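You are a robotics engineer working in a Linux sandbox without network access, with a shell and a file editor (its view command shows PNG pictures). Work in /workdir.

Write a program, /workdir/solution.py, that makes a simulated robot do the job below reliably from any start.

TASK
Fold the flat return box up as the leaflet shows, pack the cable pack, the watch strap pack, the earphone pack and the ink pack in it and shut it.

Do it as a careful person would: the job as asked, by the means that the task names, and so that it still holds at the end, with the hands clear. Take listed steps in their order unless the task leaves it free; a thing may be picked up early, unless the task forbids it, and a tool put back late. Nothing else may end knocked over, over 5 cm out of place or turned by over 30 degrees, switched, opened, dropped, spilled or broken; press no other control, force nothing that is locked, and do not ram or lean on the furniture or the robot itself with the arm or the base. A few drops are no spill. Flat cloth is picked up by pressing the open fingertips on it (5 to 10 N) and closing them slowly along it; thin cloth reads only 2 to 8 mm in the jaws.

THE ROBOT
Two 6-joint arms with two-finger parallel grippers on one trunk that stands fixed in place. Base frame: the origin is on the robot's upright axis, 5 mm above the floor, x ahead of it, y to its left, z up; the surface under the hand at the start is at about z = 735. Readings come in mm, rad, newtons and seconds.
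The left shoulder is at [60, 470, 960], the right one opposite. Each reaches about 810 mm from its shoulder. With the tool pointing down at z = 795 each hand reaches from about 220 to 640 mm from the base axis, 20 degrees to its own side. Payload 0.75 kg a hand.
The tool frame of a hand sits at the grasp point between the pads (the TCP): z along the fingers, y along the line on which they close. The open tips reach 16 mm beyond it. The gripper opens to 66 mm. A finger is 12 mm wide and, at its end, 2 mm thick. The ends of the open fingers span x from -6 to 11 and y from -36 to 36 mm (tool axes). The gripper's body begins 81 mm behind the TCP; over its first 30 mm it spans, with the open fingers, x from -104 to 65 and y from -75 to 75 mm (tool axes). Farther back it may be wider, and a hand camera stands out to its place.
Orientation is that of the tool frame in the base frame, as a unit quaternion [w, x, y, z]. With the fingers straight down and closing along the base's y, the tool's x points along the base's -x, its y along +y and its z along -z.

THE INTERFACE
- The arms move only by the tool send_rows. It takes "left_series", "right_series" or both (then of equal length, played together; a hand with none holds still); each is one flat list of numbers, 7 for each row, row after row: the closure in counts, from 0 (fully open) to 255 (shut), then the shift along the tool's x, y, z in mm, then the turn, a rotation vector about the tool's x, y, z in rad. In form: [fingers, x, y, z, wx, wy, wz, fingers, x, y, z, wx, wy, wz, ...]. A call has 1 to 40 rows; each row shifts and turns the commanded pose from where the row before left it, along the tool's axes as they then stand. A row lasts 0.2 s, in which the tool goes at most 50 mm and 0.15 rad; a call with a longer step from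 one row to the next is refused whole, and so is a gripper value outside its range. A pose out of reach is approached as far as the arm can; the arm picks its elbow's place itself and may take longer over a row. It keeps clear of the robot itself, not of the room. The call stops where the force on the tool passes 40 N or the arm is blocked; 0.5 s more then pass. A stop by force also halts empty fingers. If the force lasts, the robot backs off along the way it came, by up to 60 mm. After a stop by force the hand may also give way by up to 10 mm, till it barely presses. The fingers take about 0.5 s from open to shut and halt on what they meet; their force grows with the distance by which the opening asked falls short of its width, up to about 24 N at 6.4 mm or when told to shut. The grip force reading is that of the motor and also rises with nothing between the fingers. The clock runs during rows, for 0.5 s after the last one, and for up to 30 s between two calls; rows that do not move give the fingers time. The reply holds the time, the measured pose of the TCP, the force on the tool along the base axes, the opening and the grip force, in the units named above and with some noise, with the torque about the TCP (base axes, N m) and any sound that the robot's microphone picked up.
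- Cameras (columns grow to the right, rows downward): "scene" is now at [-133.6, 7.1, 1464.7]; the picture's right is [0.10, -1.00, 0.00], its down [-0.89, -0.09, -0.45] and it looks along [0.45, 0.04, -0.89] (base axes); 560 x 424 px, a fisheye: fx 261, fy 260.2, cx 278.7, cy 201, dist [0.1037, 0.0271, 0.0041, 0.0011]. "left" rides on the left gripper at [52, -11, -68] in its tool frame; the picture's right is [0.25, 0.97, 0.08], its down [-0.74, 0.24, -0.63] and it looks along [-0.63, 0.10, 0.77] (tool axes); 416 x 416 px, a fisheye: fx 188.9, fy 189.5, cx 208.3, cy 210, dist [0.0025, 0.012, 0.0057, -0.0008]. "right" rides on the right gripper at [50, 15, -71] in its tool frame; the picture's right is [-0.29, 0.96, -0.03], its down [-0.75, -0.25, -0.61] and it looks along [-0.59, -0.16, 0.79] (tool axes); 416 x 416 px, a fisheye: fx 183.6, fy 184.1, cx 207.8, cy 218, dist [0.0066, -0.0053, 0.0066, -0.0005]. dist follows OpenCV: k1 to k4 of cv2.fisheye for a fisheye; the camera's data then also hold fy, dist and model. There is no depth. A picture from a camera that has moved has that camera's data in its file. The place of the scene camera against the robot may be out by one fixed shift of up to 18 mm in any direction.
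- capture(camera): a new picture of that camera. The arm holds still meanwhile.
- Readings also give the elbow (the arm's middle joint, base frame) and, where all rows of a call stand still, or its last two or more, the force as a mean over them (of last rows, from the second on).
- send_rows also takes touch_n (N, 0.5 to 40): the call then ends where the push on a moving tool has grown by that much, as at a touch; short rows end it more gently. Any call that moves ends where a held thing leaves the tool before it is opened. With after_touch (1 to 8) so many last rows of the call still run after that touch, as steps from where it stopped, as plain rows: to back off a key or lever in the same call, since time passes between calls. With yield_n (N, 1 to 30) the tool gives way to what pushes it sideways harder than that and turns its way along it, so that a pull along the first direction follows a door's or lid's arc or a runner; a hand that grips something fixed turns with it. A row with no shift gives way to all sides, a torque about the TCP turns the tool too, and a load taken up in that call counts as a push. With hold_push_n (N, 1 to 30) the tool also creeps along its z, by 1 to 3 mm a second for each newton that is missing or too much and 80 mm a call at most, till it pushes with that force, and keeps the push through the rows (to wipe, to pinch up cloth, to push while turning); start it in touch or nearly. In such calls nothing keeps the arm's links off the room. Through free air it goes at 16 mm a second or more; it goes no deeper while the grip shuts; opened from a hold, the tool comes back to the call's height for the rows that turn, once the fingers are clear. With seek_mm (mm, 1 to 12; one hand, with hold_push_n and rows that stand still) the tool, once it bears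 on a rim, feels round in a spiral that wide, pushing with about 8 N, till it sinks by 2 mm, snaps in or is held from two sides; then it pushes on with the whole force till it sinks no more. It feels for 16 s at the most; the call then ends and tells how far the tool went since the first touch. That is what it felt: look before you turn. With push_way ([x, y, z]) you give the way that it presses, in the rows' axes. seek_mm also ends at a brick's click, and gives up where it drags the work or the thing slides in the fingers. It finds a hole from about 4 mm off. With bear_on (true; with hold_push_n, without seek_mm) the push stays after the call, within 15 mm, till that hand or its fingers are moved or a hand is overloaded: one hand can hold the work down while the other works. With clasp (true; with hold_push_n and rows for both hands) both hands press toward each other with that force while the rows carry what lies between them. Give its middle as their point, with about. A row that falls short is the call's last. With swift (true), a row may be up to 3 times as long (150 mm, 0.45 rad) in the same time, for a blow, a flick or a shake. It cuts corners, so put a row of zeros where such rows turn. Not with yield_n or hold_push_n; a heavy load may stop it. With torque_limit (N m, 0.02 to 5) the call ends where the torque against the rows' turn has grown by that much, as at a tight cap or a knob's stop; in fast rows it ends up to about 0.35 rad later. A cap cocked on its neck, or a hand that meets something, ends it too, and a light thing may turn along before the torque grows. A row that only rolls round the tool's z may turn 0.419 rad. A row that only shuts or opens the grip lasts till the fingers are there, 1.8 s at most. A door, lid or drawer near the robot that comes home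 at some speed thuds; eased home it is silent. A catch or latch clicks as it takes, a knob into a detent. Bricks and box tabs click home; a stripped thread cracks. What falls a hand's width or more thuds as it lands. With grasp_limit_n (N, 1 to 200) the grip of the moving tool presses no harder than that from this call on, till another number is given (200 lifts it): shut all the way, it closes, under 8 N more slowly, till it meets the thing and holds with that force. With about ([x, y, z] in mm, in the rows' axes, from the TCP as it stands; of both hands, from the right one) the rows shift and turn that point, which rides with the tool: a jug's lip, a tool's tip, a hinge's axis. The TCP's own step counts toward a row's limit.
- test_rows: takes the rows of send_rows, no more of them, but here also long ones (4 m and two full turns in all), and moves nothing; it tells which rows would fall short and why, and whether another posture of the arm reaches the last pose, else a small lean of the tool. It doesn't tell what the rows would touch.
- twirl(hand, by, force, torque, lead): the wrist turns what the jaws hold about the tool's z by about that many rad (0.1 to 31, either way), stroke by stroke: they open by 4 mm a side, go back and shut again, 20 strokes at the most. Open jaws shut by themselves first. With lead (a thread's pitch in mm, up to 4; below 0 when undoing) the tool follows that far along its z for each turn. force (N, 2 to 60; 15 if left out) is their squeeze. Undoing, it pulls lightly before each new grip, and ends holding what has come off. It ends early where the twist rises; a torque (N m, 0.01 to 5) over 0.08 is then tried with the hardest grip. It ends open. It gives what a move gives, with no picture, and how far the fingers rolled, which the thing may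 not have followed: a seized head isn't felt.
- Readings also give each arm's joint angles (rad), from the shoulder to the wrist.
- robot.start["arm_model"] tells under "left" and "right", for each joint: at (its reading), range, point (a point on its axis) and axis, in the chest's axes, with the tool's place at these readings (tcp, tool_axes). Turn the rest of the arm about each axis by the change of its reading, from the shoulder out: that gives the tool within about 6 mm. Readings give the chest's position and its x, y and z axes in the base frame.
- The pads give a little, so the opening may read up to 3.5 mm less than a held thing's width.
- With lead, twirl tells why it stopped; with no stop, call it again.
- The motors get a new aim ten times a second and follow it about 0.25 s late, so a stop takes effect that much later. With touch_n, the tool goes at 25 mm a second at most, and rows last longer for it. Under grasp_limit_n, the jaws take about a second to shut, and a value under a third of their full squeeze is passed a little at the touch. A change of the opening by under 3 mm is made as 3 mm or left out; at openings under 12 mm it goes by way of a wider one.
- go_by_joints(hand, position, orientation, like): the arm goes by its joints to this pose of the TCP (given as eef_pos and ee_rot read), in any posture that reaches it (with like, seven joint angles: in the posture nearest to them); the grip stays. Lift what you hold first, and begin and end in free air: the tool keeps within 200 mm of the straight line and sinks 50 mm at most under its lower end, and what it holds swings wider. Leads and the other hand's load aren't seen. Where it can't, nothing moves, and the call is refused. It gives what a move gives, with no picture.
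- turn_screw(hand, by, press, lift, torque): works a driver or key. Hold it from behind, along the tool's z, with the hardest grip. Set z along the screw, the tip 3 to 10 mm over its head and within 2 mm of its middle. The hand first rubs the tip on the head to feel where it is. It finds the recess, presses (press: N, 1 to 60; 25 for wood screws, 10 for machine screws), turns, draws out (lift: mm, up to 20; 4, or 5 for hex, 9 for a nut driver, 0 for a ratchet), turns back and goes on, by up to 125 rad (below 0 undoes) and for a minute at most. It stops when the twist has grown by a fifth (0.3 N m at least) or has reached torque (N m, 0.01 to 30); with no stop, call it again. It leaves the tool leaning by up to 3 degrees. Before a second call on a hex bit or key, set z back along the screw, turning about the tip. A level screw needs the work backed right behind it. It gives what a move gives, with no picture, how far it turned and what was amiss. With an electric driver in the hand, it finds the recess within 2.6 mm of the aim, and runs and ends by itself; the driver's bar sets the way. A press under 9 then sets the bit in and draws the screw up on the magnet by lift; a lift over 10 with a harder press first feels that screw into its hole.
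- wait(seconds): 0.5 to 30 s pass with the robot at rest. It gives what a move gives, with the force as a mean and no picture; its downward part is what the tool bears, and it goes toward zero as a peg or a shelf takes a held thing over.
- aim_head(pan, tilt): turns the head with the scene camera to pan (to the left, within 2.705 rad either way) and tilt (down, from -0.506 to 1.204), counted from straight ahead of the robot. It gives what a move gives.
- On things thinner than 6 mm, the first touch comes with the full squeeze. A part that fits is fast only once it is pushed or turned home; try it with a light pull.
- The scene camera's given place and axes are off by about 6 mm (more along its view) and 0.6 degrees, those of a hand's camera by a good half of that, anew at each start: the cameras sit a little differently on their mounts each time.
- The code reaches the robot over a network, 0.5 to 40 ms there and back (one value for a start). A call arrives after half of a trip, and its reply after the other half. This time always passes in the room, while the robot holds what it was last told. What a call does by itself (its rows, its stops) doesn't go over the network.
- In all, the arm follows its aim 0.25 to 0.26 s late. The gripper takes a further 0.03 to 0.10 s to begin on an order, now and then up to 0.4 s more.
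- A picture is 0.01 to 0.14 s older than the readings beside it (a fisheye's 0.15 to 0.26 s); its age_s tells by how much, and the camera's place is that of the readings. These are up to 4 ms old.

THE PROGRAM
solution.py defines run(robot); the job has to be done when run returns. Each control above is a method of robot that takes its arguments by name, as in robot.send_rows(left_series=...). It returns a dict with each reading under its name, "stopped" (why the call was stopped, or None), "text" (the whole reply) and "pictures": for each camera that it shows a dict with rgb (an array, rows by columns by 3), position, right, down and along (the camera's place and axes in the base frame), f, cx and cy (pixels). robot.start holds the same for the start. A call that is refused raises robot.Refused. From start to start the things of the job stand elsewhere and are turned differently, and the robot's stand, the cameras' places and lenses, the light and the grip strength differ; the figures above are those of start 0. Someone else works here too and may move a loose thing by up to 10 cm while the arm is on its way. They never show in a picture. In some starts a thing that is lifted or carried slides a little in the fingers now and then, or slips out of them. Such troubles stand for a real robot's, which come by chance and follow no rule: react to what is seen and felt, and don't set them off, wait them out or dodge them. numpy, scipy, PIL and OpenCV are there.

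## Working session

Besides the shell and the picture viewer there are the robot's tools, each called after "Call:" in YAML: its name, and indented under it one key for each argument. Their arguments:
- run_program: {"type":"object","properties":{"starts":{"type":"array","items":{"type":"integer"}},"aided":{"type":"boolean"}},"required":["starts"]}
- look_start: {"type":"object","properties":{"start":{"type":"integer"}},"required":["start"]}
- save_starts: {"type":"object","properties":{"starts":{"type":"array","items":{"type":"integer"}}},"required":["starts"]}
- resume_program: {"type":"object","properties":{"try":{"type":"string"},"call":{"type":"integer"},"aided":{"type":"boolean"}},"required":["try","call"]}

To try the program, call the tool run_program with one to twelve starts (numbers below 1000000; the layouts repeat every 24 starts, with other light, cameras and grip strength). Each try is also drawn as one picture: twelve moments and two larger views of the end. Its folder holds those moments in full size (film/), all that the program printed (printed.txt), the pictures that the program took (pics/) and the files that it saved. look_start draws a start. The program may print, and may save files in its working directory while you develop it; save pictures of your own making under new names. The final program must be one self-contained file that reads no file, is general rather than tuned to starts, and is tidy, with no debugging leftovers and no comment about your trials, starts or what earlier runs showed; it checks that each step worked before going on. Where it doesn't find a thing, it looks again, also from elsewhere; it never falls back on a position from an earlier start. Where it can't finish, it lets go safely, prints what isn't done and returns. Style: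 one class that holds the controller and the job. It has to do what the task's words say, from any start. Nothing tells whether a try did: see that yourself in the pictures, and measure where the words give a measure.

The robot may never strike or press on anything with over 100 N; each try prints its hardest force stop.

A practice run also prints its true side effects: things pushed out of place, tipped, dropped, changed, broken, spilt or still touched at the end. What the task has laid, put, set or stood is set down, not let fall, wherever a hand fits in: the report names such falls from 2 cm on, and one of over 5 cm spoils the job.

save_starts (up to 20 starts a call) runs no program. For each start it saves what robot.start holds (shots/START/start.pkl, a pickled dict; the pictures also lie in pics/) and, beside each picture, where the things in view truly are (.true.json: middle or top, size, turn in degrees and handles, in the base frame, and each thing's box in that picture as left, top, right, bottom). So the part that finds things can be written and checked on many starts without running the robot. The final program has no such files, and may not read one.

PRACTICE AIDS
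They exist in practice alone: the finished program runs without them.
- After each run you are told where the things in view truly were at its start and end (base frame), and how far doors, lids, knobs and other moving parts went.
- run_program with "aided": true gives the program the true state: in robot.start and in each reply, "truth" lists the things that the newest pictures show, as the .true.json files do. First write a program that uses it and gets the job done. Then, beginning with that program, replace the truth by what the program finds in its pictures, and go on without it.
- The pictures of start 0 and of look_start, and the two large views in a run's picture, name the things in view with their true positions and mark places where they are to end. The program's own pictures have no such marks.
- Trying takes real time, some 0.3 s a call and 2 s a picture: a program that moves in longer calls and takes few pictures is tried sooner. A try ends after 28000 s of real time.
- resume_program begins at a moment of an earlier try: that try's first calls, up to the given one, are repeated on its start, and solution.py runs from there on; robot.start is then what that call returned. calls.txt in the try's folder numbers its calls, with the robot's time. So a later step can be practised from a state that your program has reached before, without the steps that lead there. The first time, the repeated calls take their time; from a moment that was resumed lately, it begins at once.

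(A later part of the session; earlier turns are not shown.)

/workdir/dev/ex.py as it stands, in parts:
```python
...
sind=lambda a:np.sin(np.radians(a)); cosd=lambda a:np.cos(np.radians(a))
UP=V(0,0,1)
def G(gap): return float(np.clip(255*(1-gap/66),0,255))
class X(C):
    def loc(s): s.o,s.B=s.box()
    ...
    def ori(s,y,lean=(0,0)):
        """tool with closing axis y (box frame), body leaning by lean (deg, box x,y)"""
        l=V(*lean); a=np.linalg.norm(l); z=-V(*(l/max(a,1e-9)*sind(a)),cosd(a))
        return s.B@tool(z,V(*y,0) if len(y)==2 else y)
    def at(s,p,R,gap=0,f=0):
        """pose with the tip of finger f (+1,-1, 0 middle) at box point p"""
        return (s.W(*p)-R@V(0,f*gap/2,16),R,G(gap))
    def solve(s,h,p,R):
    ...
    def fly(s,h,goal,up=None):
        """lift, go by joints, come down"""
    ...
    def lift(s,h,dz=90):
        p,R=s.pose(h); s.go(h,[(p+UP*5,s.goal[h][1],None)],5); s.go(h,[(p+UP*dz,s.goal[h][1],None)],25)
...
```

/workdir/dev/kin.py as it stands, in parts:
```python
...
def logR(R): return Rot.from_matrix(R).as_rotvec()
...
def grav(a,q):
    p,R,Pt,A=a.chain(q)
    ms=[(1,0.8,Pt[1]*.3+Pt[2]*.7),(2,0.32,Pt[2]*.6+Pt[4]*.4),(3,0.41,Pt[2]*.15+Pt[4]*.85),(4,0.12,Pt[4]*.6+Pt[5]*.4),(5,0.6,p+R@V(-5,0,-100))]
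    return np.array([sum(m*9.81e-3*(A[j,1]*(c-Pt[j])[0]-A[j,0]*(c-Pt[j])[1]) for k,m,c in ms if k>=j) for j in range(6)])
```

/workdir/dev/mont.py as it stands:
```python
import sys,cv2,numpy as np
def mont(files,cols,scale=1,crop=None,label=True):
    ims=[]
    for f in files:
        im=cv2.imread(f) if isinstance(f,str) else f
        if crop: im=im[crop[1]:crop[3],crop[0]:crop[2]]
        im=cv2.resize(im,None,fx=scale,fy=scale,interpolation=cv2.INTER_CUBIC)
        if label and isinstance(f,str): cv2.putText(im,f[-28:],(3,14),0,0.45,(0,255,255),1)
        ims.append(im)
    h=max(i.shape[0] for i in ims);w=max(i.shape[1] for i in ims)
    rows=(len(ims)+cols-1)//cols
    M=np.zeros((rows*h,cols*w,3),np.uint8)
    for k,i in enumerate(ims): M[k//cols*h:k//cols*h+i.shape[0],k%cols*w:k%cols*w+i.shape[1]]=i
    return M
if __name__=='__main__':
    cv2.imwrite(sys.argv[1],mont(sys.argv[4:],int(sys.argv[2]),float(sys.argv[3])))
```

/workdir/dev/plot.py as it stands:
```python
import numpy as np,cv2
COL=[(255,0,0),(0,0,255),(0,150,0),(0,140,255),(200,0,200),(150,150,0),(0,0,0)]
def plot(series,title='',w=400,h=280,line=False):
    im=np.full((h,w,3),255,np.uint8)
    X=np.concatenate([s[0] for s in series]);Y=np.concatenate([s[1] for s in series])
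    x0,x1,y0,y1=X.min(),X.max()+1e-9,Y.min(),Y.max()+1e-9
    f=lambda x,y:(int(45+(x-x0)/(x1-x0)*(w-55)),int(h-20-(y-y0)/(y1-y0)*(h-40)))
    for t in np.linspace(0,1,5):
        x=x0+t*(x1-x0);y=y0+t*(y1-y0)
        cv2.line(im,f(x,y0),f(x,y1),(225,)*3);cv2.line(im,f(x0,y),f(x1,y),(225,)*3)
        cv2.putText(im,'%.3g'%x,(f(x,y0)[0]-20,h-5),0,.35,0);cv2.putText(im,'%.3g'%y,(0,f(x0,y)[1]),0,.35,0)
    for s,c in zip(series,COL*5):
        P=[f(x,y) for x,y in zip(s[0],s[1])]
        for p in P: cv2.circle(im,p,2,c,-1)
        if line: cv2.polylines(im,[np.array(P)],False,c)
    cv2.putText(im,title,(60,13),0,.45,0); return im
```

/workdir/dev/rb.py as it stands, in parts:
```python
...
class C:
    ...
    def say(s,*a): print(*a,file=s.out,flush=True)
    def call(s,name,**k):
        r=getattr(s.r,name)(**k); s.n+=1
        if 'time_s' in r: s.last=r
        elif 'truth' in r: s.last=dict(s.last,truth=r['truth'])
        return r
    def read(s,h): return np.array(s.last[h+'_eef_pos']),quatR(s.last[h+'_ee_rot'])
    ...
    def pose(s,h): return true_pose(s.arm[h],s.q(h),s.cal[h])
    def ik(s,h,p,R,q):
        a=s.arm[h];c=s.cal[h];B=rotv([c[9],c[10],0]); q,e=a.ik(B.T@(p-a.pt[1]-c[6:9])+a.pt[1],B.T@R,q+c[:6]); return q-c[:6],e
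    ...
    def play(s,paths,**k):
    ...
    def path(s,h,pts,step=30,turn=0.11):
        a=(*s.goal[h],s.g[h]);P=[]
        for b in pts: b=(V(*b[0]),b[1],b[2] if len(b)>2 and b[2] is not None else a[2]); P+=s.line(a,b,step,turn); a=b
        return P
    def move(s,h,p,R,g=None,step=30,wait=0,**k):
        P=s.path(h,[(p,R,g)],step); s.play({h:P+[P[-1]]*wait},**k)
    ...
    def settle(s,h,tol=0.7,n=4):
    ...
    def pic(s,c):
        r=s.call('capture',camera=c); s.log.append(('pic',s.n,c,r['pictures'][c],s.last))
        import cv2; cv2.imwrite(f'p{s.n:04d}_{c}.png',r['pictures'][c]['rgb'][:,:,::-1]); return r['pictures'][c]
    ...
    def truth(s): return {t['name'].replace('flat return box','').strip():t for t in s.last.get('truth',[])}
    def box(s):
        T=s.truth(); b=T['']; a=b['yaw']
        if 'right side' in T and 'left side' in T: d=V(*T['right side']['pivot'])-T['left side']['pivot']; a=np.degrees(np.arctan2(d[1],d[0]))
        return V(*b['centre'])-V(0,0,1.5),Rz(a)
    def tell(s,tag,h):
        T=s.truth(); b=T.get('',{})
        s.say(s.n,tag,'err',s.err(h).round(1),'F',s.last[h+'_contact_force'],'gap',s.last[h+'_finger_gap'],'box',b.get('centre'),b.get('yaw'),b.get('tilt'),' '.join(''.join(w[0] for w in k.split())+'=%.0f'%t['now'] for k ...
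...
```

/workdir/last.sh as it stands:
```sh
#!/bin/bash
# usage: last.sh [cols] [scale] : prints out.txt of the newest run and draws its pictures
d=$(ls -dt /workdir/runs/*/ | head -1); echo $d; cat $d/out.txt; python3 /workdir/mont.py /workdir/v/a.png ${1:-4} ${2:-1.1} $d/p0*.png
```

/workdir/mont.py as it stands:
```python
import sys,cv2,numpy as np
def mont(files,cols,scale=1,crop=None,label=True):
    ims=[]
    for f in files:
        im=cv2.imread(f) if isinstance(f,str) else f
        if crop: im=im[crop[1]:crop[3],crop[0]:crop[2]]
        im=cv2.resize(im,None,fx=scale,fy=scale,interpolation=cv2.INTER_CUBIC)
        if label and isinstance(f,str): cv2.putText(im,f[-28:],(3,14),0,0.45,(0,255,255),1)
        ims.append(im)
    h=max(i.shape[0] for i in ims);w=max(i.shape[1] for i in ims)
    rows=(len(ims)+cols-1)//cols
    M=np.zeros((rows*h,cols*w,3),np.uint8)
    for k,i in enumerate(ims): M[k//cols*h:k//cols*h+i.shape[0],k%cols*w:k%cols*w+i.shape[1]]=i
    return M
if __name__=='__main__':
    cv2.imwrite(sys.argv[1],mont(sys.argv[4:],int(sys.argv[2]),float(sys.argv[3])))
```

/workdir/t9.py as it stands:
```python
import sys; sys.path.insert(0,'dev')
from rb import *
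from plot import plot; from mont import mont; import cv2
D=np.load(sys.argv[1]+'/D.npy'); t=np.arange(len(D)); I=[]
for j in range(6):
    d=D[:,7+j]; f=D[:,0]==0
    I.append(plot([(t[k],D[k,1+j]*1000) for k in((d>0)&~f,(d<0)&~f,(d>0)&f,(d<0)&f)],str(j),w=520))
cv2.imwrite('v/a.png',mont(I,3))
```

Call:
run_program:
  starts: [4]
  aided: true

```text
start 4: the program ran to its end; ended at 228 s after 128 calls; force stops 0; side effects: none; picture: runs/019_start4/film.png
truly, at the start (base frame, mm): flat return box middle [315.0, -120.0, 736.0], turned -89.0 degrees; cable pack middle [302.0, 94.0, 747.0], turned -144.0 degrees; flat return box inside top [317.0, -120.0, 737.0], turned -89.0 degrees; watch strap pack middle [304.0, 173.0, 747.0], turned -143.0 degrees; earphone pack middle [401.0, 96.0, 748.0], turned 105.0 degrees; ink pack middle [413.0, 186.0, 748.0], turned 105.0 degrees; flat return box back wall middle [407.0, -119.0, 736.0], turned to -0.0 degrees (shut 90.0, open 0.0); flat return box right side middle [317.0, -229.0, 736.0], turned to 0.0 degrees (shut 90.0, open 0.0); flat return box front wall middle [223.0, -121.0, 736.0], turned to -0.0 degrees (shut 90.0, open 0.0); flat return box left side middle [314.0, -11.0, 736.0], turned to 0.0 degrees (shut 90.0, open 0.0); flat return box wall top middle [198.0, -122.0, 736.0], turned to -0.0 degrees (shut 90.0, open 0.0); flat return box right back ear middle [408.0, -227.0, 736.0], turned to 0.0 degrees (shut 90.0, open 0.0); flat return box right front ear middle [223.0, -230.0, 736.0], turned to -0.0 degrees (shut 90.0, open 0.0); flat return box left back ear middle [405.0, -10.0, 736.0], turned to 0.0 degrees (shut 90.0, open 0.0); flat return box inner wall middle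 [172.0, -122.0, 736.0], turned to 0.0 degrees (shut 90.0, open 0.0); flat return box left front ear middle [219.0, -12.0, 736.0], turned to -0.0 degrees (shut 90.0, open 0.0)
truly, at the end (base frame, mm): flat return box middle [315.0, -120.0, 736.0], turned -89.0 degrees; cable pack middle [302.0, 94.0, 747.0], turned -144.0 degrees; flat return box inside top [317.0, -120.0, 737.0], turned -89.0 degrees; watch strap pack middle [304.0, 173.0, 747.0], turned -143.0 degrees; earphone pack middle [401.0, 96.0, 748.0], turned 105.0 degrees; ink pack middle [413.0, 186.0, 748.0], turned 105.0 degrees; flat return box right back ear middle [408.0, -227.0, 736.0], turned to 0.0 degrees (shut 90.0, open 0.0); flat return box right lid wing middle [498.0, -216.0, 736.0], turned to 0.0 degrees (shut 90.0, open 0.0); flat return box right side middle [317.0, -229.0, 736.0], turned to 0.0 degrees (shut 90.0, open 0.0); flat return box back wall middle [407.0, -119.0, 736.0], turned to -0.0 degrees (shut 90.0, open 0.0); flat return box lid middle [493.0, -117.0, 736.0], turned to 0.0 degrees (shut 90.0, open 0.0); flat return box lid flap middle [575.0, -116.0, 736.0], turned to 0.0 degrees (shut 90.0, open 0.0); flat return box right front ear middle [223.0, -230.0, 736.0], turned to -0.0 degrees (shut 90.0, open 0.0); flat return box left lid wing middle [495.0, -18.0, 736.0], turned to 0.0 degrees (shut 90.0, open 0.0); flat return box left back ear middle [405.0, -10.0, 736.0], turned to 0.0 degrees (shut 90.0, open 0.0); flat return box front wall middle [223.0, -121.0, 736.0], turned to -0.0 degrees (shut 90.0, open 0.0)
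truly, parts that move: flat return box back wall turns from 90 (shut) to 0 (open) degrees: -0 at the start, -0 to -0 on the way, -0 at the end; flat return box right side turns from 90 (shut) to 0 (open) degrees: 0 at the start, 0 to 0 on the way, 0 at the end; flat return box front wall turns from 90 (shut) to 0 (open) degrees: -0 at the start, -0 to -0 on the way, -0 at the end; flat return box left side turns from 90 (shut) to 0 (open) degrees: 0 at the start, 0 to 0 on the way, 0 at the end; flat return box wall top turns from 90 (shut) to 0 (open) degrees: -0 at the start, -0 to -0 on the way, -0 at the end; flat return box right back ear turns from 90 (shut) to 0 (open) degrees: 0 at the start, 0 to 0 on the way, 0 at the end; flat return box right front ear turns from 90 (shut) to 0 (open) degrees: -0 at the start, -0 to -0 on the way, -0 at the end; flat return box left back ear turns from 90 (shut) to 0 (open) degrees: 0 at the start, 0 to 0 on the way, 0 at the end
```

```bash
cd /workdir; cat runs/019_start4/out.txt; python3 t9.py runs/019_start4
```

```text
(no output)
```

View /workdir/v/a.png

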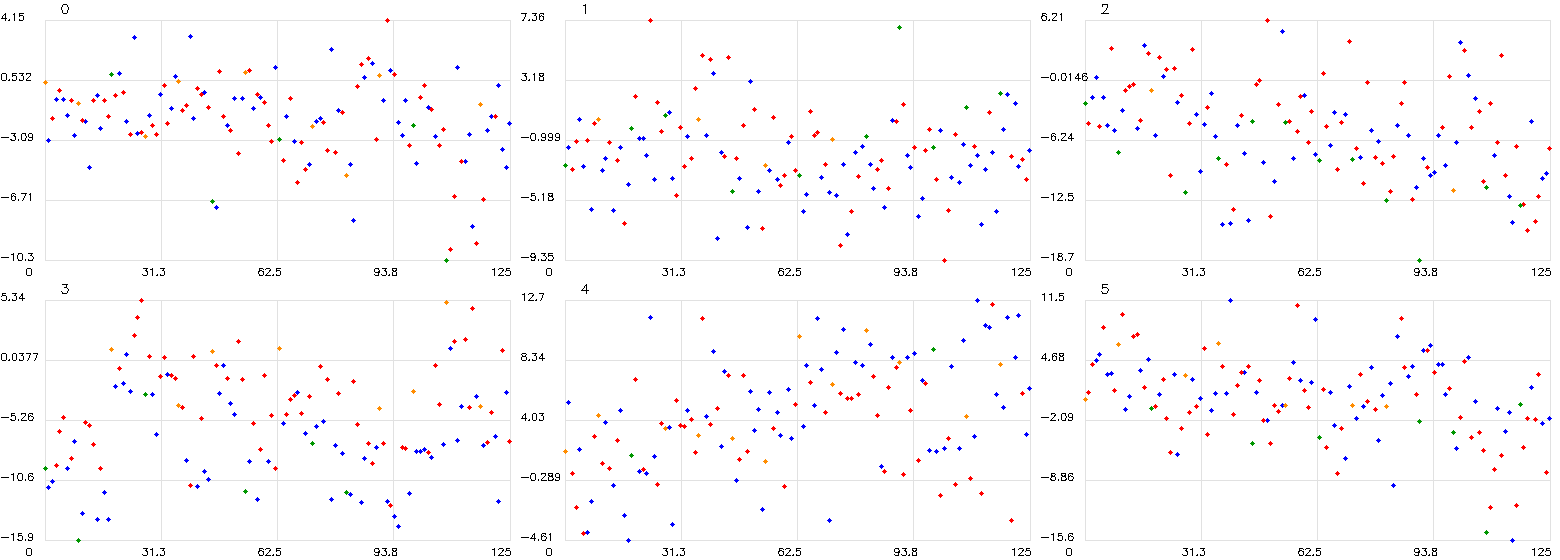

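```bash
cd /workdir; python3 - <<'E'
s=open('dev/ex.py').read()
s+='''
    K=V(70,320,227,25,130,10)
    def rows(s,h,path):
        out=[]; s.__dict__.setdefault('F',{k:V(0,0,0) for k in H})
        for p,R,g,*F in path:
            F=F[0] if F else V(0,0,0); s.F[h]=F
            q,e=s.ik(h,p,R,s.qd[h])
            if e>1: s.say('unreachable',h,p,round(e,1),q)
            J=s.arm[h].jac(q)[2]; tau=J[:3].T@F/1000
            s.dir[h]=np.clip(s.dir[h]+(q-s.qd[h])/0.001,-1,1); s.qd[h]=q; s.goal[h]=(p,R); s.g[h]=g
            u=(s.dir[h]+1)/2; Gv=grav(s.arm[h],q)-tau; s.qc=q+tau/s.K+(s.lead[h][0]-V(2.5,max(9.5,2.8*Gv[1]),9.5,5,3,3.5)/1000)*(1-u)+(s.lead[h][1]+V(2.5,9.5,9.5,5,3,3.5)/1000)*u
            pc,Rc=s.arm[h].fk(s.qc); p0,R0=s.cmd[h]; out.append([g,*(R0.T@(pc-p0)),*logR(R0.T@Rc)]); s.cmd[h]=(pc,Rc)
        return out
    def push(s,h,pts,F,step=8,tag=None,wait=0):
        P=s.path(h,pts,step); P=[(*p,V(*F)) for p in P+[P[-1]]*wait]; s.play({h:P})
        if tag: s.tell(tag,h)
'''
open('dev/ex.py','w').write(s)
E
cat > solution.py <<'E'
import sys; sys.path.insert(0,'/workdir/dev')
from ex import *
def run(robot):
    c=X(robot,state=('016_start4',8)); h='right'
    def drag(xy,R,gap,pts,f=6):
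        c.loc(); c.fly(h,c.at((*xy,8),R,gap)); c.settle(h); c.push(h,[c.at((*xy,3),R,gap)],(0,0,-f),3,'press')
        p,R=c.goal[h]; pl=c.B.T@(p-c.o); Rl=c.B.T@R; o,B=c.o,c.B
        for x,y,a,st in pts:
            c.push(h,[(o+V(x,y,0)+Rz(a)@B@pl,Rz(a)@B@Rl,None)],(0,0,-f),st,f'drag {x},{y},{a}'); c.loc(); p,R=c.pose(h); c.say('   on card',c.B.T@(p-c.o),np.degrees(logR(c.B.T@R@Rl.T)))
        c.lift(h)
    drag((0,30),c.ori((0,-1)),66,[(0,-30,0,10),(0,-60,0,3),(30,-60,0,10),(0,-90,0,10),(0,-120,-10,10),(0,-120,-20,10),(0,-90,-20,10)])
    drag((0,220),c.ori((0,-1)),0,[(0,0,-5,10),(0,0,-10,10),(0,0,-20,10),(0,0,-30,10),(0,0,-40,10)])
    c.pic('scene')
E
```

```text
(no output)
```

Call:
resume_program:
  try: "016_start4"
  call: 8
  aided: true

```text
start 4: the program ran to its end; ended at 51 s after 29 calls; force stops 0; side effects: none; picture: runs/020_start4/film.png
truly, at the start (base frame, mm): flat return box middle [315.0, -120.0, 736.0], turned -89.0 degrees; cable pack middle [302.0, 94.0, 747.0], turned -144.0 degrees; flat return box inside top [317.0, -120.0, 737.0], turned -89.0 degrees; watch strap pack middle [304.0, 173.0, 747.0], turned -143.0 degrees; earphone pack middle [401.0, 96.0, 748.0], turned 105.0 degrees; ink pack middle [413.0, 186.0, 748.0], turned 105.0 degrees; flat return box back wall middle [407.0, -119.0, 736.0], turned to -0.0 degrees (shut 90.0, open 0.0); flat return box right side middle [317.0, -229.0, 736.0], turned to 0.0 degrees (shut 90.0, open 0.0); flat return box front wall middle [223.0, -121.0, 736.0], turned to -0.0 degrees (shut 90.0, open 0.0); flat return box left side middle [314.0, -11.0, 736.0], turned to 0.0 degrees (shut 90.0, open 0.0); flat return box wall top middle [198.0, -122.0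, 736.0], turned to -0.0 degrees (shut 90.0, open 0.0); flat return box right back ear middle [408.0, -227.0, 736.0], turned to 0.0 degrees (shut 90.0, open 0.0); flat return box right front ear middle [223.0, -230.0, 736.0], turned to -0.0 degrees (shut 90.0, open 0.0); flat return box left back ear middle [405.0, -10.0, 736.0], turned to 0.0 degrees (shut 90.0, open 0.0); flat return box inner wall middle [172.0, -122.0, 736.0], turned to 0.0 degrees (shut 90.0, open 0.0); flat return box left front ear middle [219.0, -12.0, 736.0], turned to -0.0 degrees (shut 90.0, open 0.0)
truly, at the end (base frame, mm): flat return box middle [289.0, -234.0, 736.0], turned -104.0 degrees; cable pack middle [302.0, 94.0, 747.0], turned -144.0 degrees; flat return box inside top [291.0, -234.0, 737.0], turned -104.0 degrees; watch strap pack middle [304.0, 173.0, 747.0], turned -143.0 degrees; earphone pack middle [401.0, 96.0, 748.0], turned 105.0 degrees; ink pack middle [413.0, 186.0, 748.0], turned 105.0 degrees; flat return box lid middle [462.0, -277.0, 736.0], turned to 0.0 degrees (shut 90.0, open 0.0); flat return box lid flap middle [541.0, -298.0, 736.0], turned to 0.0 degrees (shut 90.0, open 0.0); flat return box right lid wing middle [440.0, -374.0, 736.0], turned to 0.0 degrees (shut 90.0, open 0.0); flat return box back wall middle [378.0, -256.0, 736.0], turned to -0.0 degrees (shut 90.0, open 0.0); flat return box left lid wing middle [489.0, -182.0, 736.0], turned to 0.1 degrees (shut 90.0, open 0.0); flat return box right back ear middle [350.0, -362.0, 736.0], turned to 0.0 degrees (shut 90.0, open 0.0); flat return box left back ear middle [404.0, -151.0, 736.0], turned to 0.0 degrees (shut 90.0, open 0.0); flat return box right side middle [262.0, -340.0,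 736.0], turned to 0.0 degrees (shut 90.0, open 0.0); flat return box left side middle [316.0, -128.0, 736.0], turned to 0.0 degrees (shut 90.0, open 0.0); flat return box front wall middle [200.0, -211.0, 736.0], turned to 0.0 degrees (shut 90.0, open 0.0)
truly, parts that move: flat return box back wall turns from 90 (shut) to 0 (open) degrees: -0 at the start, -0 to -0 on the way, -0 at the end; flat return box right side turns from 90 (shut) to 0 (open) degrees: 0 at the start, 0 to 0 on the way, 0 at the end; flat return box front wall turns from 90 (shut) to 0 (open) degrees: -0 at the start, -0 to -0 on the way, 0 at the end; flat return box left side turns from 90 (shut) to 0 (open) degrees: 0 at the start, 0 to 0 on the way, 0 at the end; flat return box wall top turns from 90 (shut) to 0 (open) degrees: -0 at the start, -0 to -0 on the way, 0 at the end; flat return box right back ear turns from 90 (shut) to 0 (open) degrees: 0 at the start, 0 to 0 on the way, 0 at the end; flat return box right front ear turns from 90 (shut) to 0 (open) degrees: -0 at the start, -0 to -0 on the way, 0 at the end; flat return box left back ear turns from 90 (shut) to 0 (open) degrees: 0 at the start, 0 to 0 on the way, 0 at the end
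```

```bash
cd /workdir; ./last.sh 6 .8
```

```text
/workdir/runs/020_start4/
14 press err [ 1.9  0.4 -0.7] F [-3.0, -3.6, 5.2] gap 65.8 box [315.0, -120.0, 736.0] -89.0 0 
15 drag 0,-30,0 err [-2.2  2.7 -1.1] F [2.1, 5.6, 4.1] gap 66.1 box [311.0, -143.0, 736.0] -87.0 0 
   on card [ 5.29 31.66 17.86] [ 0.06 -0.01 -1.43]
16 drag 0,-60,0 err [-3.2  2.8 -1. ] F [2.3, 4.3, 2.2] gap 66.1 box [311.0, -170.0, 736.0] -87.0 0 
   on card [ 8.62 30.35 18.03] [ 0.04 -0.09 -2.47]
17 drag 30,-60,0 err [-3.4  1.5 -1.1] F [-5.3, -2.2, 6.5] gap 65.5 box [328.0, -170.0, 736.0] -86.0 0 
   on card [10.88 43.04 17.94] [-0.16 -0.   -2.27]
18 drag 0,-90,0 err [-0.1 -1.2 -1. ] F [3.3, 3.5, 2.0] gap 65.8 box [314.0, -187.0, 736.0] -87.0 0 
   on card [25.46 29.6  17.99] [-0.02  0.07 -1.81]
19 drag 0,-120,-10 err [-1.8  2.  -0.9] F [2.2, 3.7, 3.9] gap 66.1 box [312.0, -209.0, 736.0] -86.0 0 
   on card [36.11 28.17 18.07] [  0.18   0.4  -13.15]
20 drag 0,-120,-20 err [-0.6  0.9 -0.9] F [2.9, 2.8, 3.7] gap 66.1 box [312.0, -209.0, 736.0] -86.0 0 
   on card [42.26 27.59 18.15] [  0.15   0.41 -22.86]
21 drag 0,-90,-20 err [ 2.4 -3.9 -0.9] F [-1.6, -5.7, 7.9] gap 65.8 box [315.0, -186.0, 736.0] -87.0 0 
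   on card [39.42 28.71 18.15] [  0.07  -0.31 -21.87]
29 press err [-2.  -0.9 -1.6] F [-6.1, -4.8, 10.2] gap 0.0 box [315.0, -186.0, 736.0] -87.0 0 
30 drag 0,0,-5 err [-5.   6.8 -1.4] F [5.7, 5.9, 3.6] gap 0.0 box [313.0, -190.0, 736.0] -89.0 0 
   on card [  2.   216.87  17.65] [-0.26  0.01 -2.25]
31 drag 0,0,-10 err [-6.7  9.  -1.2] F [5.5, 5.2, 3.2] gap 0.0 box [310.0, -197.0, 736.0] -91.0 0 
   on card [  4.4  216.72  17.75] [ 0.07  0.25 -5.05]
32 drag 0,0,-20 err [-4.9  9.1 -1.3] F [4.6, 4.2, 4.8] gap 0.0 box [307.0, -210.0, 736.0] -95.0 0 
   on card [ 10.27 215.5   17.73] [  0.05   0.29 -10.17]
33 drag 0,0,-30 err [-3.6  9.6 -1.4] F [4.9, 4.2, 4.1] gap 0.0 box [300.0, -222.0, 736.0] -100.0 0 
   on card [ 18.74 213.62  17.58] [ -0.06   0.54 -16.01]
34 drag 0,0,-40 err [-2.9  8.5 -1.2] F [5.5, 3.4, 4.8] gap 0.0 box [289.0, -233.0, 736.0] -104.0 0 
   on card [ 26.47 211.45  17.79] [  0.22   0.44 -21.93]
```

```bash
cd /workdir; cat > solution.py <<'E'
import sys; sys.path.insert(0,'/workdir/dev')
from ex import *
def run(robot):
    c=X(robot,state=('016_start4',8)); h='right'
    def pinch(hinge,out,L,f=12,to=48):
        c.loc(); hinge=V(*hinge,0); out=V(*out,0); c.say('pinch',f)
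        sg=min((1,-1),key=lambda sg:abs(c.solve(h,*c.at(hinge,c.ori(sg*out))[:2])[0][5]))
        def P(r,z,gap,ask=None,dz=0):
            t=np.degrees(np.arcsin((z-3)/gap))-1; R=c.ori(sg*out,-out[:2]*t)
            return (*c.at(hinge+out*r+UP*(z+dz-1),R,gap,sg)[:2],G(ask or gap))
        c.fly(h,P(L+3,0,66,dz=7)); c.settle(h); c.push(h,[P(L+3,0,66)],(0,0,-f*.6),3,'press')
        F=V(0,0,-f)
        c.play({h:[(*P(L,0,60),F)]*2+[(*P(L*cosd(a),L*sind(a),57-3*i,55-3.2*i),F) for i,a in enumerate((4,12,20,28,35))]}); c.tell('turn',h); c.pic(h)
        c.move(h,*c.goal[h],0); c.lift(h); c.tell('up',h)
    def drag(xy,R,gap,pts,f=5):
        c.loc(); c.fly(h,c.at((*xy,8),R,gap)); c.settle(h); c.push(h,[c.at((*xy,2),R,gap)],(0,0,-f),3,'press')
        p,R=c.goal[h]; pl=c.B.T@(p-c.o); Rl=c.B.T@R; o,B=c.o,c.B
        for x,y,a,st in pts:
            c.push(h,[(o+V(x,y,0)+Rz(a)@B@pl,Rz(a)@B@Rl,None)],(0,0,-f),st,f'drag {x},{y},{a}'); c.loc(); p,R=c.pose(h); c.say('   on card',c.B.T@(p-c.o),np.degrees(logR(c.B.T@R@Rl.T)))
        c.lift(h)
    drag((105,100),c.ori((0,-1)),0,[(0,-10,-5,10),(0,-20,-10,10),(0,-30,-20,20),(0,-40,-30,20)])
    pinch((86.5,0),(1,0),45,12)
    if c.truth()['right side']['now']<8: pinch((86.5,0),(1,0),45,20)
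E
```

```text
(no output)
```

Call:
resume_program:
  try: "016_start4"
  call: 8
  aided: true

```text
start 4: the program ran to its end; ended at 55 s after 32 calls; force stops 1, the hardest at 55 N; side effects: none; picture: runs/021_start4/film.png
truly, at the start (base frame, mm): flat return box middle [315.0, -120.0, 736.0], turned -89.0 degrees; cable pack middle [302.0, 94.0, 747.0], turned -144.0 degrees; flat return box inside top [317.0, -120.0, 737.0], turned -89.0 degrees; watch strap pack middle [304.0, 173.0, 747.0], turned -143.0 degrees; earphone pack middle [401.0, 96.0, 748.0], turned 105.0 degrees; ink pack middle [413.0, 186.0, 748.0], turned 105.0 degrees; flat return box back wall middle [407.0, -119.0, 736.0], turned to -0.0 degrees (shut 90.0, open 0.0); flat return box right side middle [317.0, -229.0, 736.0], turned to 0.0 degrees (shut 90.0, open 0.0); flat return box front wall middle [223.0, -121.0, 736.0], turned to -0.0 degrees (shut 90.0, open 0.0); flat return box left side middle [314.0, -11.0, 736.0], turned to 0.0 degrees (shut 90.0, open 0.0); flat return box wall top middle [198.0, -122.0, 736.0], turned to -0.0 degrees (shut 90.0, open 0.0); flat return box right back ear middle [408.0, -227.0, 736.0], turned to 0.0 degrees (shut 90.0, open 0.0); flat return box right front ear middle [223.0, -230.0, 736.0], turned to -0.0 degrees (shut 90.0, open 0.0); flat return box left back ear middle [405.0, -10.0, 736.0], turned to 0.0 degrees (shut 90.0, open 0.0); flat return box inner wall middle [172.0, -122.0, 736.0], turned to 0.0 degrees (shut 90.0, open 0.0); flat return box left front ear middle [219.0, -12.0, 736.0], turned to -0.0 degrees (shut 90.0, open 0.0)
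truly, at the end (base frame, mm): flat return box middle [316.0, -133.0, 736.0], turned -95.0 degrees; cable pack middle [302.0, 94.0, 747.0], turned -144.0 degrees; flat return box inside top [317.0, -133.0, 737.0], turned -95.0 degrees; watch strap pack middle [304.0, 173.0, 747.0], turned -143.0 degrees; earphone pack middle [401.0, 96.0, 748.0], turned 105.0 degrees; ink pack middle [413.0, 186.0, 748.0], turned 105.0 degrees; flat return box right side middle [306.0, -241.0, 736.0], turned to 0.1 degrees (shut 90.0, open 0.0); flat return box right front ear middle [212.0, -233.0, 736.0], turned to 0.0 degrees (shut 90.0, open 0.0); flat return box right back ear middle [397.0, -249.0, 736.0], turned to 0.1 degrees (shut 90.0, open 0.0); flat return box front wall middle [224.0, -125.0, 736.0], turned to 0.1 degrees (shut 90.0, open 0.0); flat return box back wall middle [407.0, -140.0, 736.0], turned to 0.0 degrees (shut 90.0, open 0.0); flat return box wall top middle [198.0, -123.0, 736.0], turned to -0.0 degrees (shut 90.0, open 0.0); flat return box inner wall middle [173.0, -121.0, 736.0], turned to -0.0 degrees (shut 90.0, open 0.0); flat return box right lid wing middle [488.0, -247.0, 736.0], turned to 0.0 degrees (shut 90.0, open 0.0); flat return box lid middle [493.0, -148.0, 736.0], turned to -0.0 degrees (shut 90.0, open 0.0); flat return box left side middle [325.0, -24.0, 736.0], turned to 0.0 degrees (shut 90.0, open 0.0)
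truly, parts that move: flat return box back wall turns from 90 (shut) to 0 (open) degrees: -0 at the start, -0 to -0 on the way, 0 at the end; flat return box right side turns from 90 (shut) to 0 (open) degrees: 0 at the start, 0 to 0.1 on the way, 0.1 at the end; flat return box front wall turns from 90 (shut) to 0 (open) degrees: -0 at the start, -0 to 0.1 on the way, 0.1 at the end; flat return box left side turns from 90 (shut) to 0 (open) degrees: 0 at the start, 0 to 0 on the way, 0 at the end; flat return box wall top turns from 90 (shut) to 0 (open) degrees: -0 at the start, -0 to -0 on the way, -0 at the end; flat return box right back ear turns from 90 (shut) to 0 (open) degrees: 0 at the start, 0 to 0.1 on the way, 0.1 at the end; flat return box right front ear turns from 90 (shut) to 0 (open) degrees: -0 at the start, -0 to -0 on the way, 0 at the end; flat return box left back ear turns from 90 (shut) to 0 (open) degrees: 0 at the start, 0 to 0 on the way, 0 at the end
```

```bash
cd /workdir; ./last.sh 6 .8
```

```text
/workdir/runs/021_start4/
14 press err [ 0.7 -0.6 -0.1] F [-4.2, -2.5, 5.5] gap 0.0 box [315.0, -120.0, 736.0] -89.0 0 
15 drag 0,-10,-5 err [-0.6  3.  -0.2] F [3.3, 4.1, 2.1] gap 0.0 box [313.0, -126.0, 736.0] -92.0 0 
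   on card [109.92  97.07  17.78] [-0.14 -0.02 -1.76]
16 drag 0,-20,-10 err [ 0.1  2.6 -0.1] F [3.9, 3.6, 1.0] gap 0.0 box [312.0, -133.0, 736.0] -94.0 0 
   on card [118.    93.16  17.87] [-0.15 -0.   -4.68]
17 drag 0,-30,-20 err [-0.3 -0.  -2. ] F [3.1, 2.2, -2.4] gap 0.0 box [310.0, -138.0, 736.0] -96.0 0 
   on card [136.7   78.99  15.98] [ -0.24  -0.44 -12.71]
18 drag 0,-40,-30 err [-0.3 -0.1 -3. ] F [2.9, 1.7, -2.4] gap 0.0 box [310.0, -138.0, 736.0] -96.0 0 
   on card [157.51  57.26  15.03] [ -0.5   -0.32 -23.07]
pinch 12
26 press err [-3.5 -2.7  0. ] F [-1.9, -2.3, 14.7] gap 66.1 box [310.0, -138.0, 736.0] -96.0 0 
27 turn err [-1.2  2.4 -1.2] F [-2.7, -1.5, 11.8] gap 40.9 box [310.0, -140.0, 736.0] -96.0 0 
31 up err [ 3.7  1.1 -1.2] F [0.0, -0.3, -2.0] gap 66.1 box [314.0, -133.0, 736.0] -95.0 0 
pinch 20
35 press err [-4.2 -2.9 -0.3] F [-3.3, -4.7, 25.8] gap 66.1 box [314.0, -133.0, 736.0] -95.0 0 
36 turn err [-2.7  2.2 -0.6] F [-5.7, -4.0, 25.5] gap 43.1 box [314.0, -135.0, 736.0] -95.0 0 
   >> stopped in row 1 (right hand): the force on the tool passed its limit at 55 N (the readings are from after the stop); the commanded pose is now the measured one
40 up err [-0.2 -1.3 -4.5] F [0.3, -0.6, -2.8] gap 66.1 box [316.0, -133.0, 736.0] -95.0 0 
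```

```bash
cd /workdir; python3 mont.py v/a.png 2 1.5 runs/021_start4/p0*.png
```

```text
(no output)
```

View /workdir/v/a.png

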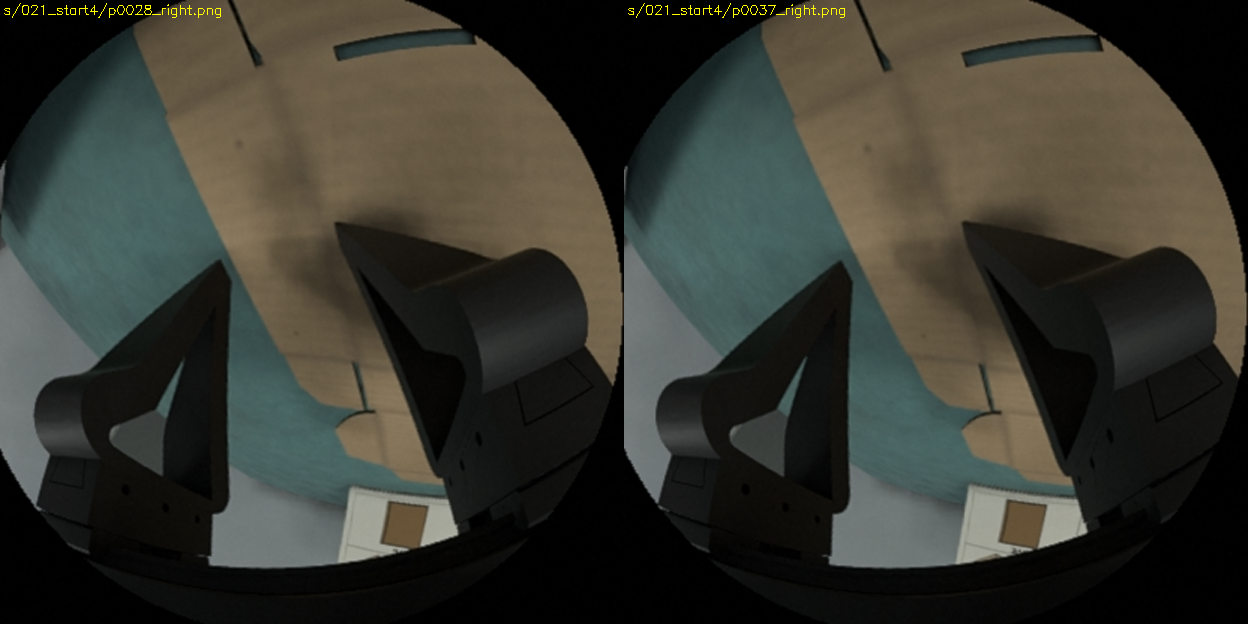

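```bash
cd /workdir; cat > solution.py <<'E'
import sys; sys.path.insert(0,'/workdir/dev')
from ex import *
def run(robot):
    c=X(robot,state=('016_start4',8)); h='right'
    def pinch(hinge,out,L,f=12,lim=6,dt=2,angs=((3,),(8,),(14,),(21,),(28,))):
        c.loc(); hinge=V(*hinge,0); out=V(*out,0); c.say('pinch',f,lim)
        sg=min((1,-1),key=lambda sg:abs(c.solve(h,*c.at(hinge,c.ori(sg*out))[:2])[0][5]))
        def P(r,z,gap,ask=None,dz=0):
            t=np.degrees(np.arcsin((z-3)/gap))-dt; R=c.ori(sg*out,-out[:2]*t)
            return (*c.at(hinge+out*r+UP*(z+dz-1),R,gap,sg)[:2],G(gap if ask is None else ask))
        def tips(tag):
            c.tell(tag,h); p,R=c.pose(h); g=c.last[h+'_finger_gap']; o,B=c.box(); c.say('     tips',*[B.T@(p+R@V(0,k*sg*g/2,16)-o) for k in(1,-1)],c.last[h+'_finger_force'])
        c.fly(h,P(L+3,0,66,dz=7)); c.settle(h); c.push(h,[P(L+3,0,66)],(0,0,-f*.6),3); tips('press')
        F=V(0,0,-f)
        c.play({h:[(*P(L+1,0,62,58),F)]*2},grasp_limit_n=lim); tips('close'); c.pic(h)
        for A in angs:
            g=c.last[h+'_finger_gap']
            c.play({h:[(*P(L*cosd(a),L*sind(a),g,g-8),F) for a in A]}); tips(f'a{A}')
            if c.truth()['right side']['now']<A[-1]/2-3: break
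        c.push(h,[(*c.goal[h],None)],(0,0,0)); c.lift(h,20); c.move(h,*c.goal[h],0,grasp_limit_n=200);  c.tell('up',h)
    pinch((86.5,0),(1,0),45,14,6)
    if c.truth()['right side']['now']<8: pinch((86.5,0),(1,0),45,18,10,4,((4,11),(18,25,32)))
E
```

```text
(no output)
```

Call:
resume_program:
  try: "016_start4"
  call: 8
  aided: true

```text
start 4: the program ran to its end; ended at 43 s after 25 calls; force stops 0; side effects: none; picture: runs/022_start4/film.png
truly, at the start (base frame, mm): flat return box middle [315.0, -120.0, 736.0], turned -89.0 degrees; cable pack middle [302.0, 94.0, 747.0], turned -144.0 degrees; flat return box inside top [317.0, -120.0, 737.0], turned -89.0 degrees; watch strap pack middle [304.0, 173.0, 747.0], turned -143.0 degrees; earphone pack middle [401.0, 96.0, 748.0], turned 105.0 degrees; ink pack middle [413.0, 186.0, 748.0], turned 105.0 degrees; flat return box back wall middle [407.0, -119.0, 736.0], turned to -0.0 degrees (shut 90.0, open 0.0); flat return box right side middle [317.0, -229.0, 736.0], turned to 0.0 degrees (shut 90.0, open 0.0); flat return box front wall middle [223.0, -121.0, 736.0], turned to -0.0 degrees (shut 90.0, open 0.0); flat return box left side middle [314.0, -11.0, 736.0], turned to 0.0 degrees (shut 90.0, open 0.0); flat return box wall top middle [198.0, -122.0, 736.0], turned to -0.0 degrees (shut 90.0, open 0.0); flat return box right back ear middle [408.0, -227.0, 736.0], turned to 0.0 degrees (shut 90.0, open 0.0); flat return box right front ear middle [223.0, -230.0, 736.0], turned to -0.0 degrees (shut 90.0, open 0.0); flat return box left back ear middle [405.0, -10.0, 736.0], turned to 0.0 degrees (shut 90.0, open 0.0); flat return box inner wall middle [172.0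, -122.0, 736.0], turned to 0.0 degrees (shut 90.0, open 0.0); flat return box left front ear middle [219.0, -12.0, 736.0], turned to -0.0 degrees (shut 90.0, open 0.0)
truly, at the end (base frame, mm): flat return box middle [316.0, -118.0, 736.0], turned -89.0 degrees; cable pack middle [302.0, 94.0, 747.0], turned -144.0 degrees; flat return box inside top [318.0, -118.0, 737.0], turned -89.0 degrees; watch strap pack middle [304.0, 173.0, 747.0], turned -143.0 degrees; earphone pack middle [401.0, 96.0, 748.0], turned 105.0 degrees; ink pack middle [413.0, 186.0, 748.0], turned 105.0 degrees; flat return box right side middle [318.0, -227.0, 736.0], turned to 0.0 degrees (shut 90.0, open 0.0); flat return box right front ear middle [224.0, -229.0, 736.0], turned to 0.0 degrees (shut 90.0, open 0.0); flat return box right back ear middle [409.0, -225.0, 736.0], turned to 0.0 degrees (shut 90.0, open 0.0); flat return box front wall middle [224.0, -120.0, 736.0], turned to 0.0 degrees (shut 90.0, open 0.0); flat return box back wall middle [408.0, -116.0, 736.0], turned to -0.0 degrees (shut 90.0, open 0.0); flat return box wall top middle [199.0, -120.0, 736.0], turned to -0.0 degrees (shut 90.0, open 0.0); flat return box inner wall middle [173.0, -121.0, 736.0], turned to -0.0 degrees (shut 90.0, open 0.0); flat return box right lid wing middle [499.0, -213.0, 736.0], turned to 0.0 degrees (shut 90.0, open 0.0); flat return box lid middle [494.0, -114.0, 736.0], turned to 0.0 degrees (shut 90.0, open 0.0); flat return box left side middle [314.0, -9.0, 736.0], turned to 0.0 degrees (shut 90.0, open 0.0)
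truly, parts that move: flat return box back wall turns from 90 (shut) to 0 (open) degrees: -0 at the start, -0 to -0 on the way, -0 at the end; flat return box right side turns from 90 (shut) to 0 (open) degrees: 0 at the start, 0 to 4.4 on the way, 0 at the end; flat return box front wall turns from 90 (shut) to 0 (open) degrees: -0 at the start, -0 to -0 on the way, 0 at the end; flat return box left side turns from 90 (shut) to 0 (open) degrees: 0 at the start, 0 to 0 on the way, 0 at the end; flat return box wall top turns from 90 (shut) to 0 (open) degrees: -0 at the start, -0 to -0 on the way, -0 at the end; flat return box right back ear turns from 90 (shut) to 0 (open) degrees: 0 at the start, 0 to 0 on the way, 0 at the end; flat return box right front ear turns from 90 (shut) to 0 (open) degrees: -0 at the start, -0 to -0 on the way, 0 at the end; flat return box left back ear turns from 90 (shut) to 0 (open) degrees: 0 at the start, 0 to 0 on the way, 0 at the end
```

```bash
cd /workdir; ./last.sh 6 .8
```

```text
/workdir/runs/022_start4/
pinch 14 6
12 press err [-3.1 -2.2  0.1] F [-0.6, -2.3, 14.1] gap 66.1 box [315.0, -120.0, 736.0] -89.0 0 
     tips [136.81  -3.04  -0.83] [70.91 -3.42  4.26] 0.1
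13 close err [-2.5 -4.8 -0.3] F [-2.4, -3.2, 21.7] gap 60.2 box [315.0, -120.0, 736.0] -89.0 0 
     tips [136.56  -2.96  -1.  ] [76.53 -2.37  3.48] 1.9
15 a(3,) err [-1.1 -3.9 -1.7] F [-5.7, -6.9, 17.2] gap 52.9 box [315.0, -119.0, 736.0] -89.0 0 
     tips [132.86  -1.95   0.01] [79.99 -1.82  1.98] 0.1
16 a(8,) err [-1.1  0.2 -2. ] F [-4.8, -4.6, 12.1] gap 51.0 box [315.0, -119.0, 736.0] -89.0 0 rs=4
     tips [130.95  -1.76   3.33] [79.97 -1.74  1.83] 3.5
17 a(14,) err [-1.3  1.4 -2. ] F [-3.2, -1.7, 7.9] gap 43.7 box [315.0, -119.0, 736.0] -89.0 0 
     tips [126.12  -1.97   7.43] [82.74 -1.75  2.21] 0.1
21 up err [2.6 3.2 3.2] F [1.2, 0.7, -2.3] gap 65.8 box [316.0, -119.0, 736.0] -89.0 0 
pinch 18 10
26 press err [-4.8 -3.5 -0.3] F [-1.7, -3.3, 18.9] gap 66.1 box [316.0, -119.0, 736.0] -89.0 0 
     tips [138.17  -5.03  -0.93] [72.42 -5.14  5.87] 0.5
27 close err [-4.  -6.9 -0.6] F [-4.4, -6.8, 34.5] gap 58.5 box [316.0, -119.0, 736.0] -89.0 0 
     tips [137.95  -4.74  -0.89] [79.75 -4.12  5.03] 1.8
29 a(4, 11) err [-3.4 -7.1 -3.8] F [-5.3, -6.8, 19.7] gap 49.8 box [316.0, -119.0, 736.0] -89.0 0 
     tips [133.58  -4.     3.99] [83.82 -3.62  2.11] 0.0
33 up err [-0.9 -1.1  0.3] F [0.5, 0.1, -2.5] gap 65.8 box [316.0, -118.0, 736.0] -89.0 0 
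```

```bash
cd /workdir; cat > solution.py <<'E'
import sys; sys.path.insert(0,'/workdir/dev')
from ex import *
def run(robot):
    c=X(robot,state=('016_start4',8)); h='right'
    def t(tag): c.tell(tag+' ff=%.1f'%c.last[h+'_finger_force'],h)
    for xy,z,lean in(((30,30),2,0),((30,30),2,25),((30,30),2,-25),((200,30),-1,0)):
        c.loc(); R=c.ori((-1,0),(0,lean)); c.say(xy,lean)
        c.fly(h,c.at((*xy,8),R,66)); c.settle(h); c.push(h,[c.at((*xy,z),R,66)],(0,0,-6),3); c.push(h,[c.at((*xy,z),R,66)],(0,0,-16),3); t('press')
        for g in(58,50,42): c.push(h,[c.at((*xy,z),R,g)],(0,0,-16)); t(f'g{g}')
        c.call('wait',seconds=3); t('w')
        c.lift(h,20)
    R=c.ori((-1,0),(0,-25))
    for R in(c.ori((-1,0),(0,-25)),c.ori((-1,0),(25,0))):
        c.loc(); c.fly(h,c.at((0,30,8),R,0)); c.settle(h); c.push(h,[c.at((0,30,2),R,0)],(0,0,-12),3); t('press')
        for x,y in((30,30),(60,30),(30,30),(30,0),(30,30)): c.push(h,[c.at((x,y,2),R,0)],(0,0,-12),6); t(f'{x},{y}')
        c.lift(h,20)
E
```

```text
(no output)
```

Call:
resume_program:
  try: "016_start4"
  call: 8
  aided: true

```text
start 4: the program ran to its end; ended at 122 s after 73 calls; force stops 0; side effects: none; picture: runs/023_start4/film.png
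truly, at the start (base frame, mm): flat return box middle [315.0, -120.0, 736.0], turned -89.0 degrees; cable pack middle [302.0, 94.0, 747.0], turned -144.0 degrees; flat return box inside top [317.0, -120.0, 737.0], turned -89.0 degrees; watch strap pack middle [304.0, 173.0, 747.0], turned -143.0 degrees; earphone pack middle [401.0, 96.0, 748.0], turned 105.0 degrees; ink pack middle [413.0, 186.0, 748.0], turned 105.0 degrees; flat return box back wall middle [407.0, -119.0, 736.0], turned to -0.0 degrees (shut 90.0, open 0.0); flat return box right side middle [317.0, -229.0, 736.0], turned to 0.0 degrees (shut 90.0, open 0.0); flat return box front wall middle [223.0, -121.0, 736.0], turned to -0.0 degrees (shut 90.0, open 0.0); flat return box left side middle [314.0, -11.0, 736.0], turned to 0.0 degrees (shut 90.0, open 0.0); flat return box wall top middle [198.0, -122.0, 736.0], turned to -0.0 degrees (shut 90.0, open 0.0); flat return box right back ear middle [408.0, -227.0, 736.0], turned to 0.0 degrees (shut 90.0, open 0.0); flat return box right front ear middle [223.0, -230.0, 736.0], turned to -0.0 degrees (shut 90.0, open 0.0); flat return box left back ear middle [405.0, -10.0, 736.0], turned to 0.0 degrees (shut 90.0, open 0.0); flat return box inner wall middle [172.0, -122.0, 736.0], turned to 0.0 degrees (shut 90.0, open 0.0); flat return box left front ear middle [219.0, -12.0, 736.0], turned to -0.0 degrees (shut 90.0, open 0.0)
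truly, at the end (base frame, mm): flat return box middle [309.0, -166.0, 736.0], turned -86.0 degrees; cable pack middle [302.0, 94.0, 747.0], turned -144.0 degrees; flat return box inside top [310.0, -165.0, 737.0], turned -86.0 degrees; watch strap pack middle [304.0, 173.0, 747.0], turned -143.0 degrees; earphone pack middle [401.0, 96.0, 748.0], turned 105.0 degrees; ink pack middle [413.0, 186.0, 748.0], turned 105.0 degrees; flat return box back wall middle [400.0, -159.0, 736.0], turned to -0.0 degrees (shut 90.0, open 0.0); flat return box right side middle [316.0, -274.0, 736.0], turned to 0.1 degrees (shut 90.0, open 0.0); flat return box front wall middle [217.0, -172.0, 736.0], turned to 0.0 degrees (shut 90.0, open 0.0); flat return box right back ear middle [407.0, -268.0, 736.0], turned to 0.1 degrees (shut 90.0, open 0.0); flat return box left side middle [302.0, -57.0, 736.0], turned to 0.1 degrees (shut 90.0, open 0.0); flat return box left back ear middle [393.0, -51.0, 736.0], turned to 0.1 degrees (shut 90.0, open 0.0); flat return box wall top middle [191.0, -173.0, 736.0], turned to 0.0 degrees (shut 90.0, open 0.0); flat return box lid middle [487.0, -154.0, 736.0], turned to -0.0 degrees (shut 90.0, open 0.0); flat return box right front ear middle [222.0, -280.0, 736.0], turned to 0.1 degrees (shut 90.0, open 0.0); flat return box inner wall middle [166.0, -175.0, 736.0], turned to 0.0 degrees (shut 90.0, open 0.0)
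truly, parts that move: flat return box back wall turns from 90 (shut) to 0 (open) degrees: -0 at the start, -0 to -0 on the way, -0 at the end; flat return box right side turns from 90 (shut) to 0 (open) degrees: 0 at the start, 0 to 0.1 on the way, 0.1 at the end; flat return box front wall turns from 90 (shut) to 0 (open) degrees: -0 at the start, -0 to 0.1 on the way, 0 at the end; flat return box left side turns from 90 (shut) to 0 (open) degrees: 0 at the start, 0 to 0.1 on the way, 0.1 at the end; flat return box wall top turns from 90 (shut) to 0 (open) degrees: -0 at the start, -0 to -0 on the way, 0 at the end; flat return box right back ear turns from 90 (shut) to 0 (open) degrees: 0 at the start, 0 to 0.1 on the way, 0.1 at the end; flat return box right front ear turns from 90 (shut) to 0 (open) degrees: -0 at the start, -0 to 0.1 on the way, 0.1 at the end; flat return box left back ear turns from 90 (shut) to 0 (open) degrees: 0 at the start, 0 to 0.1 on the way, 0.1 at the end
```

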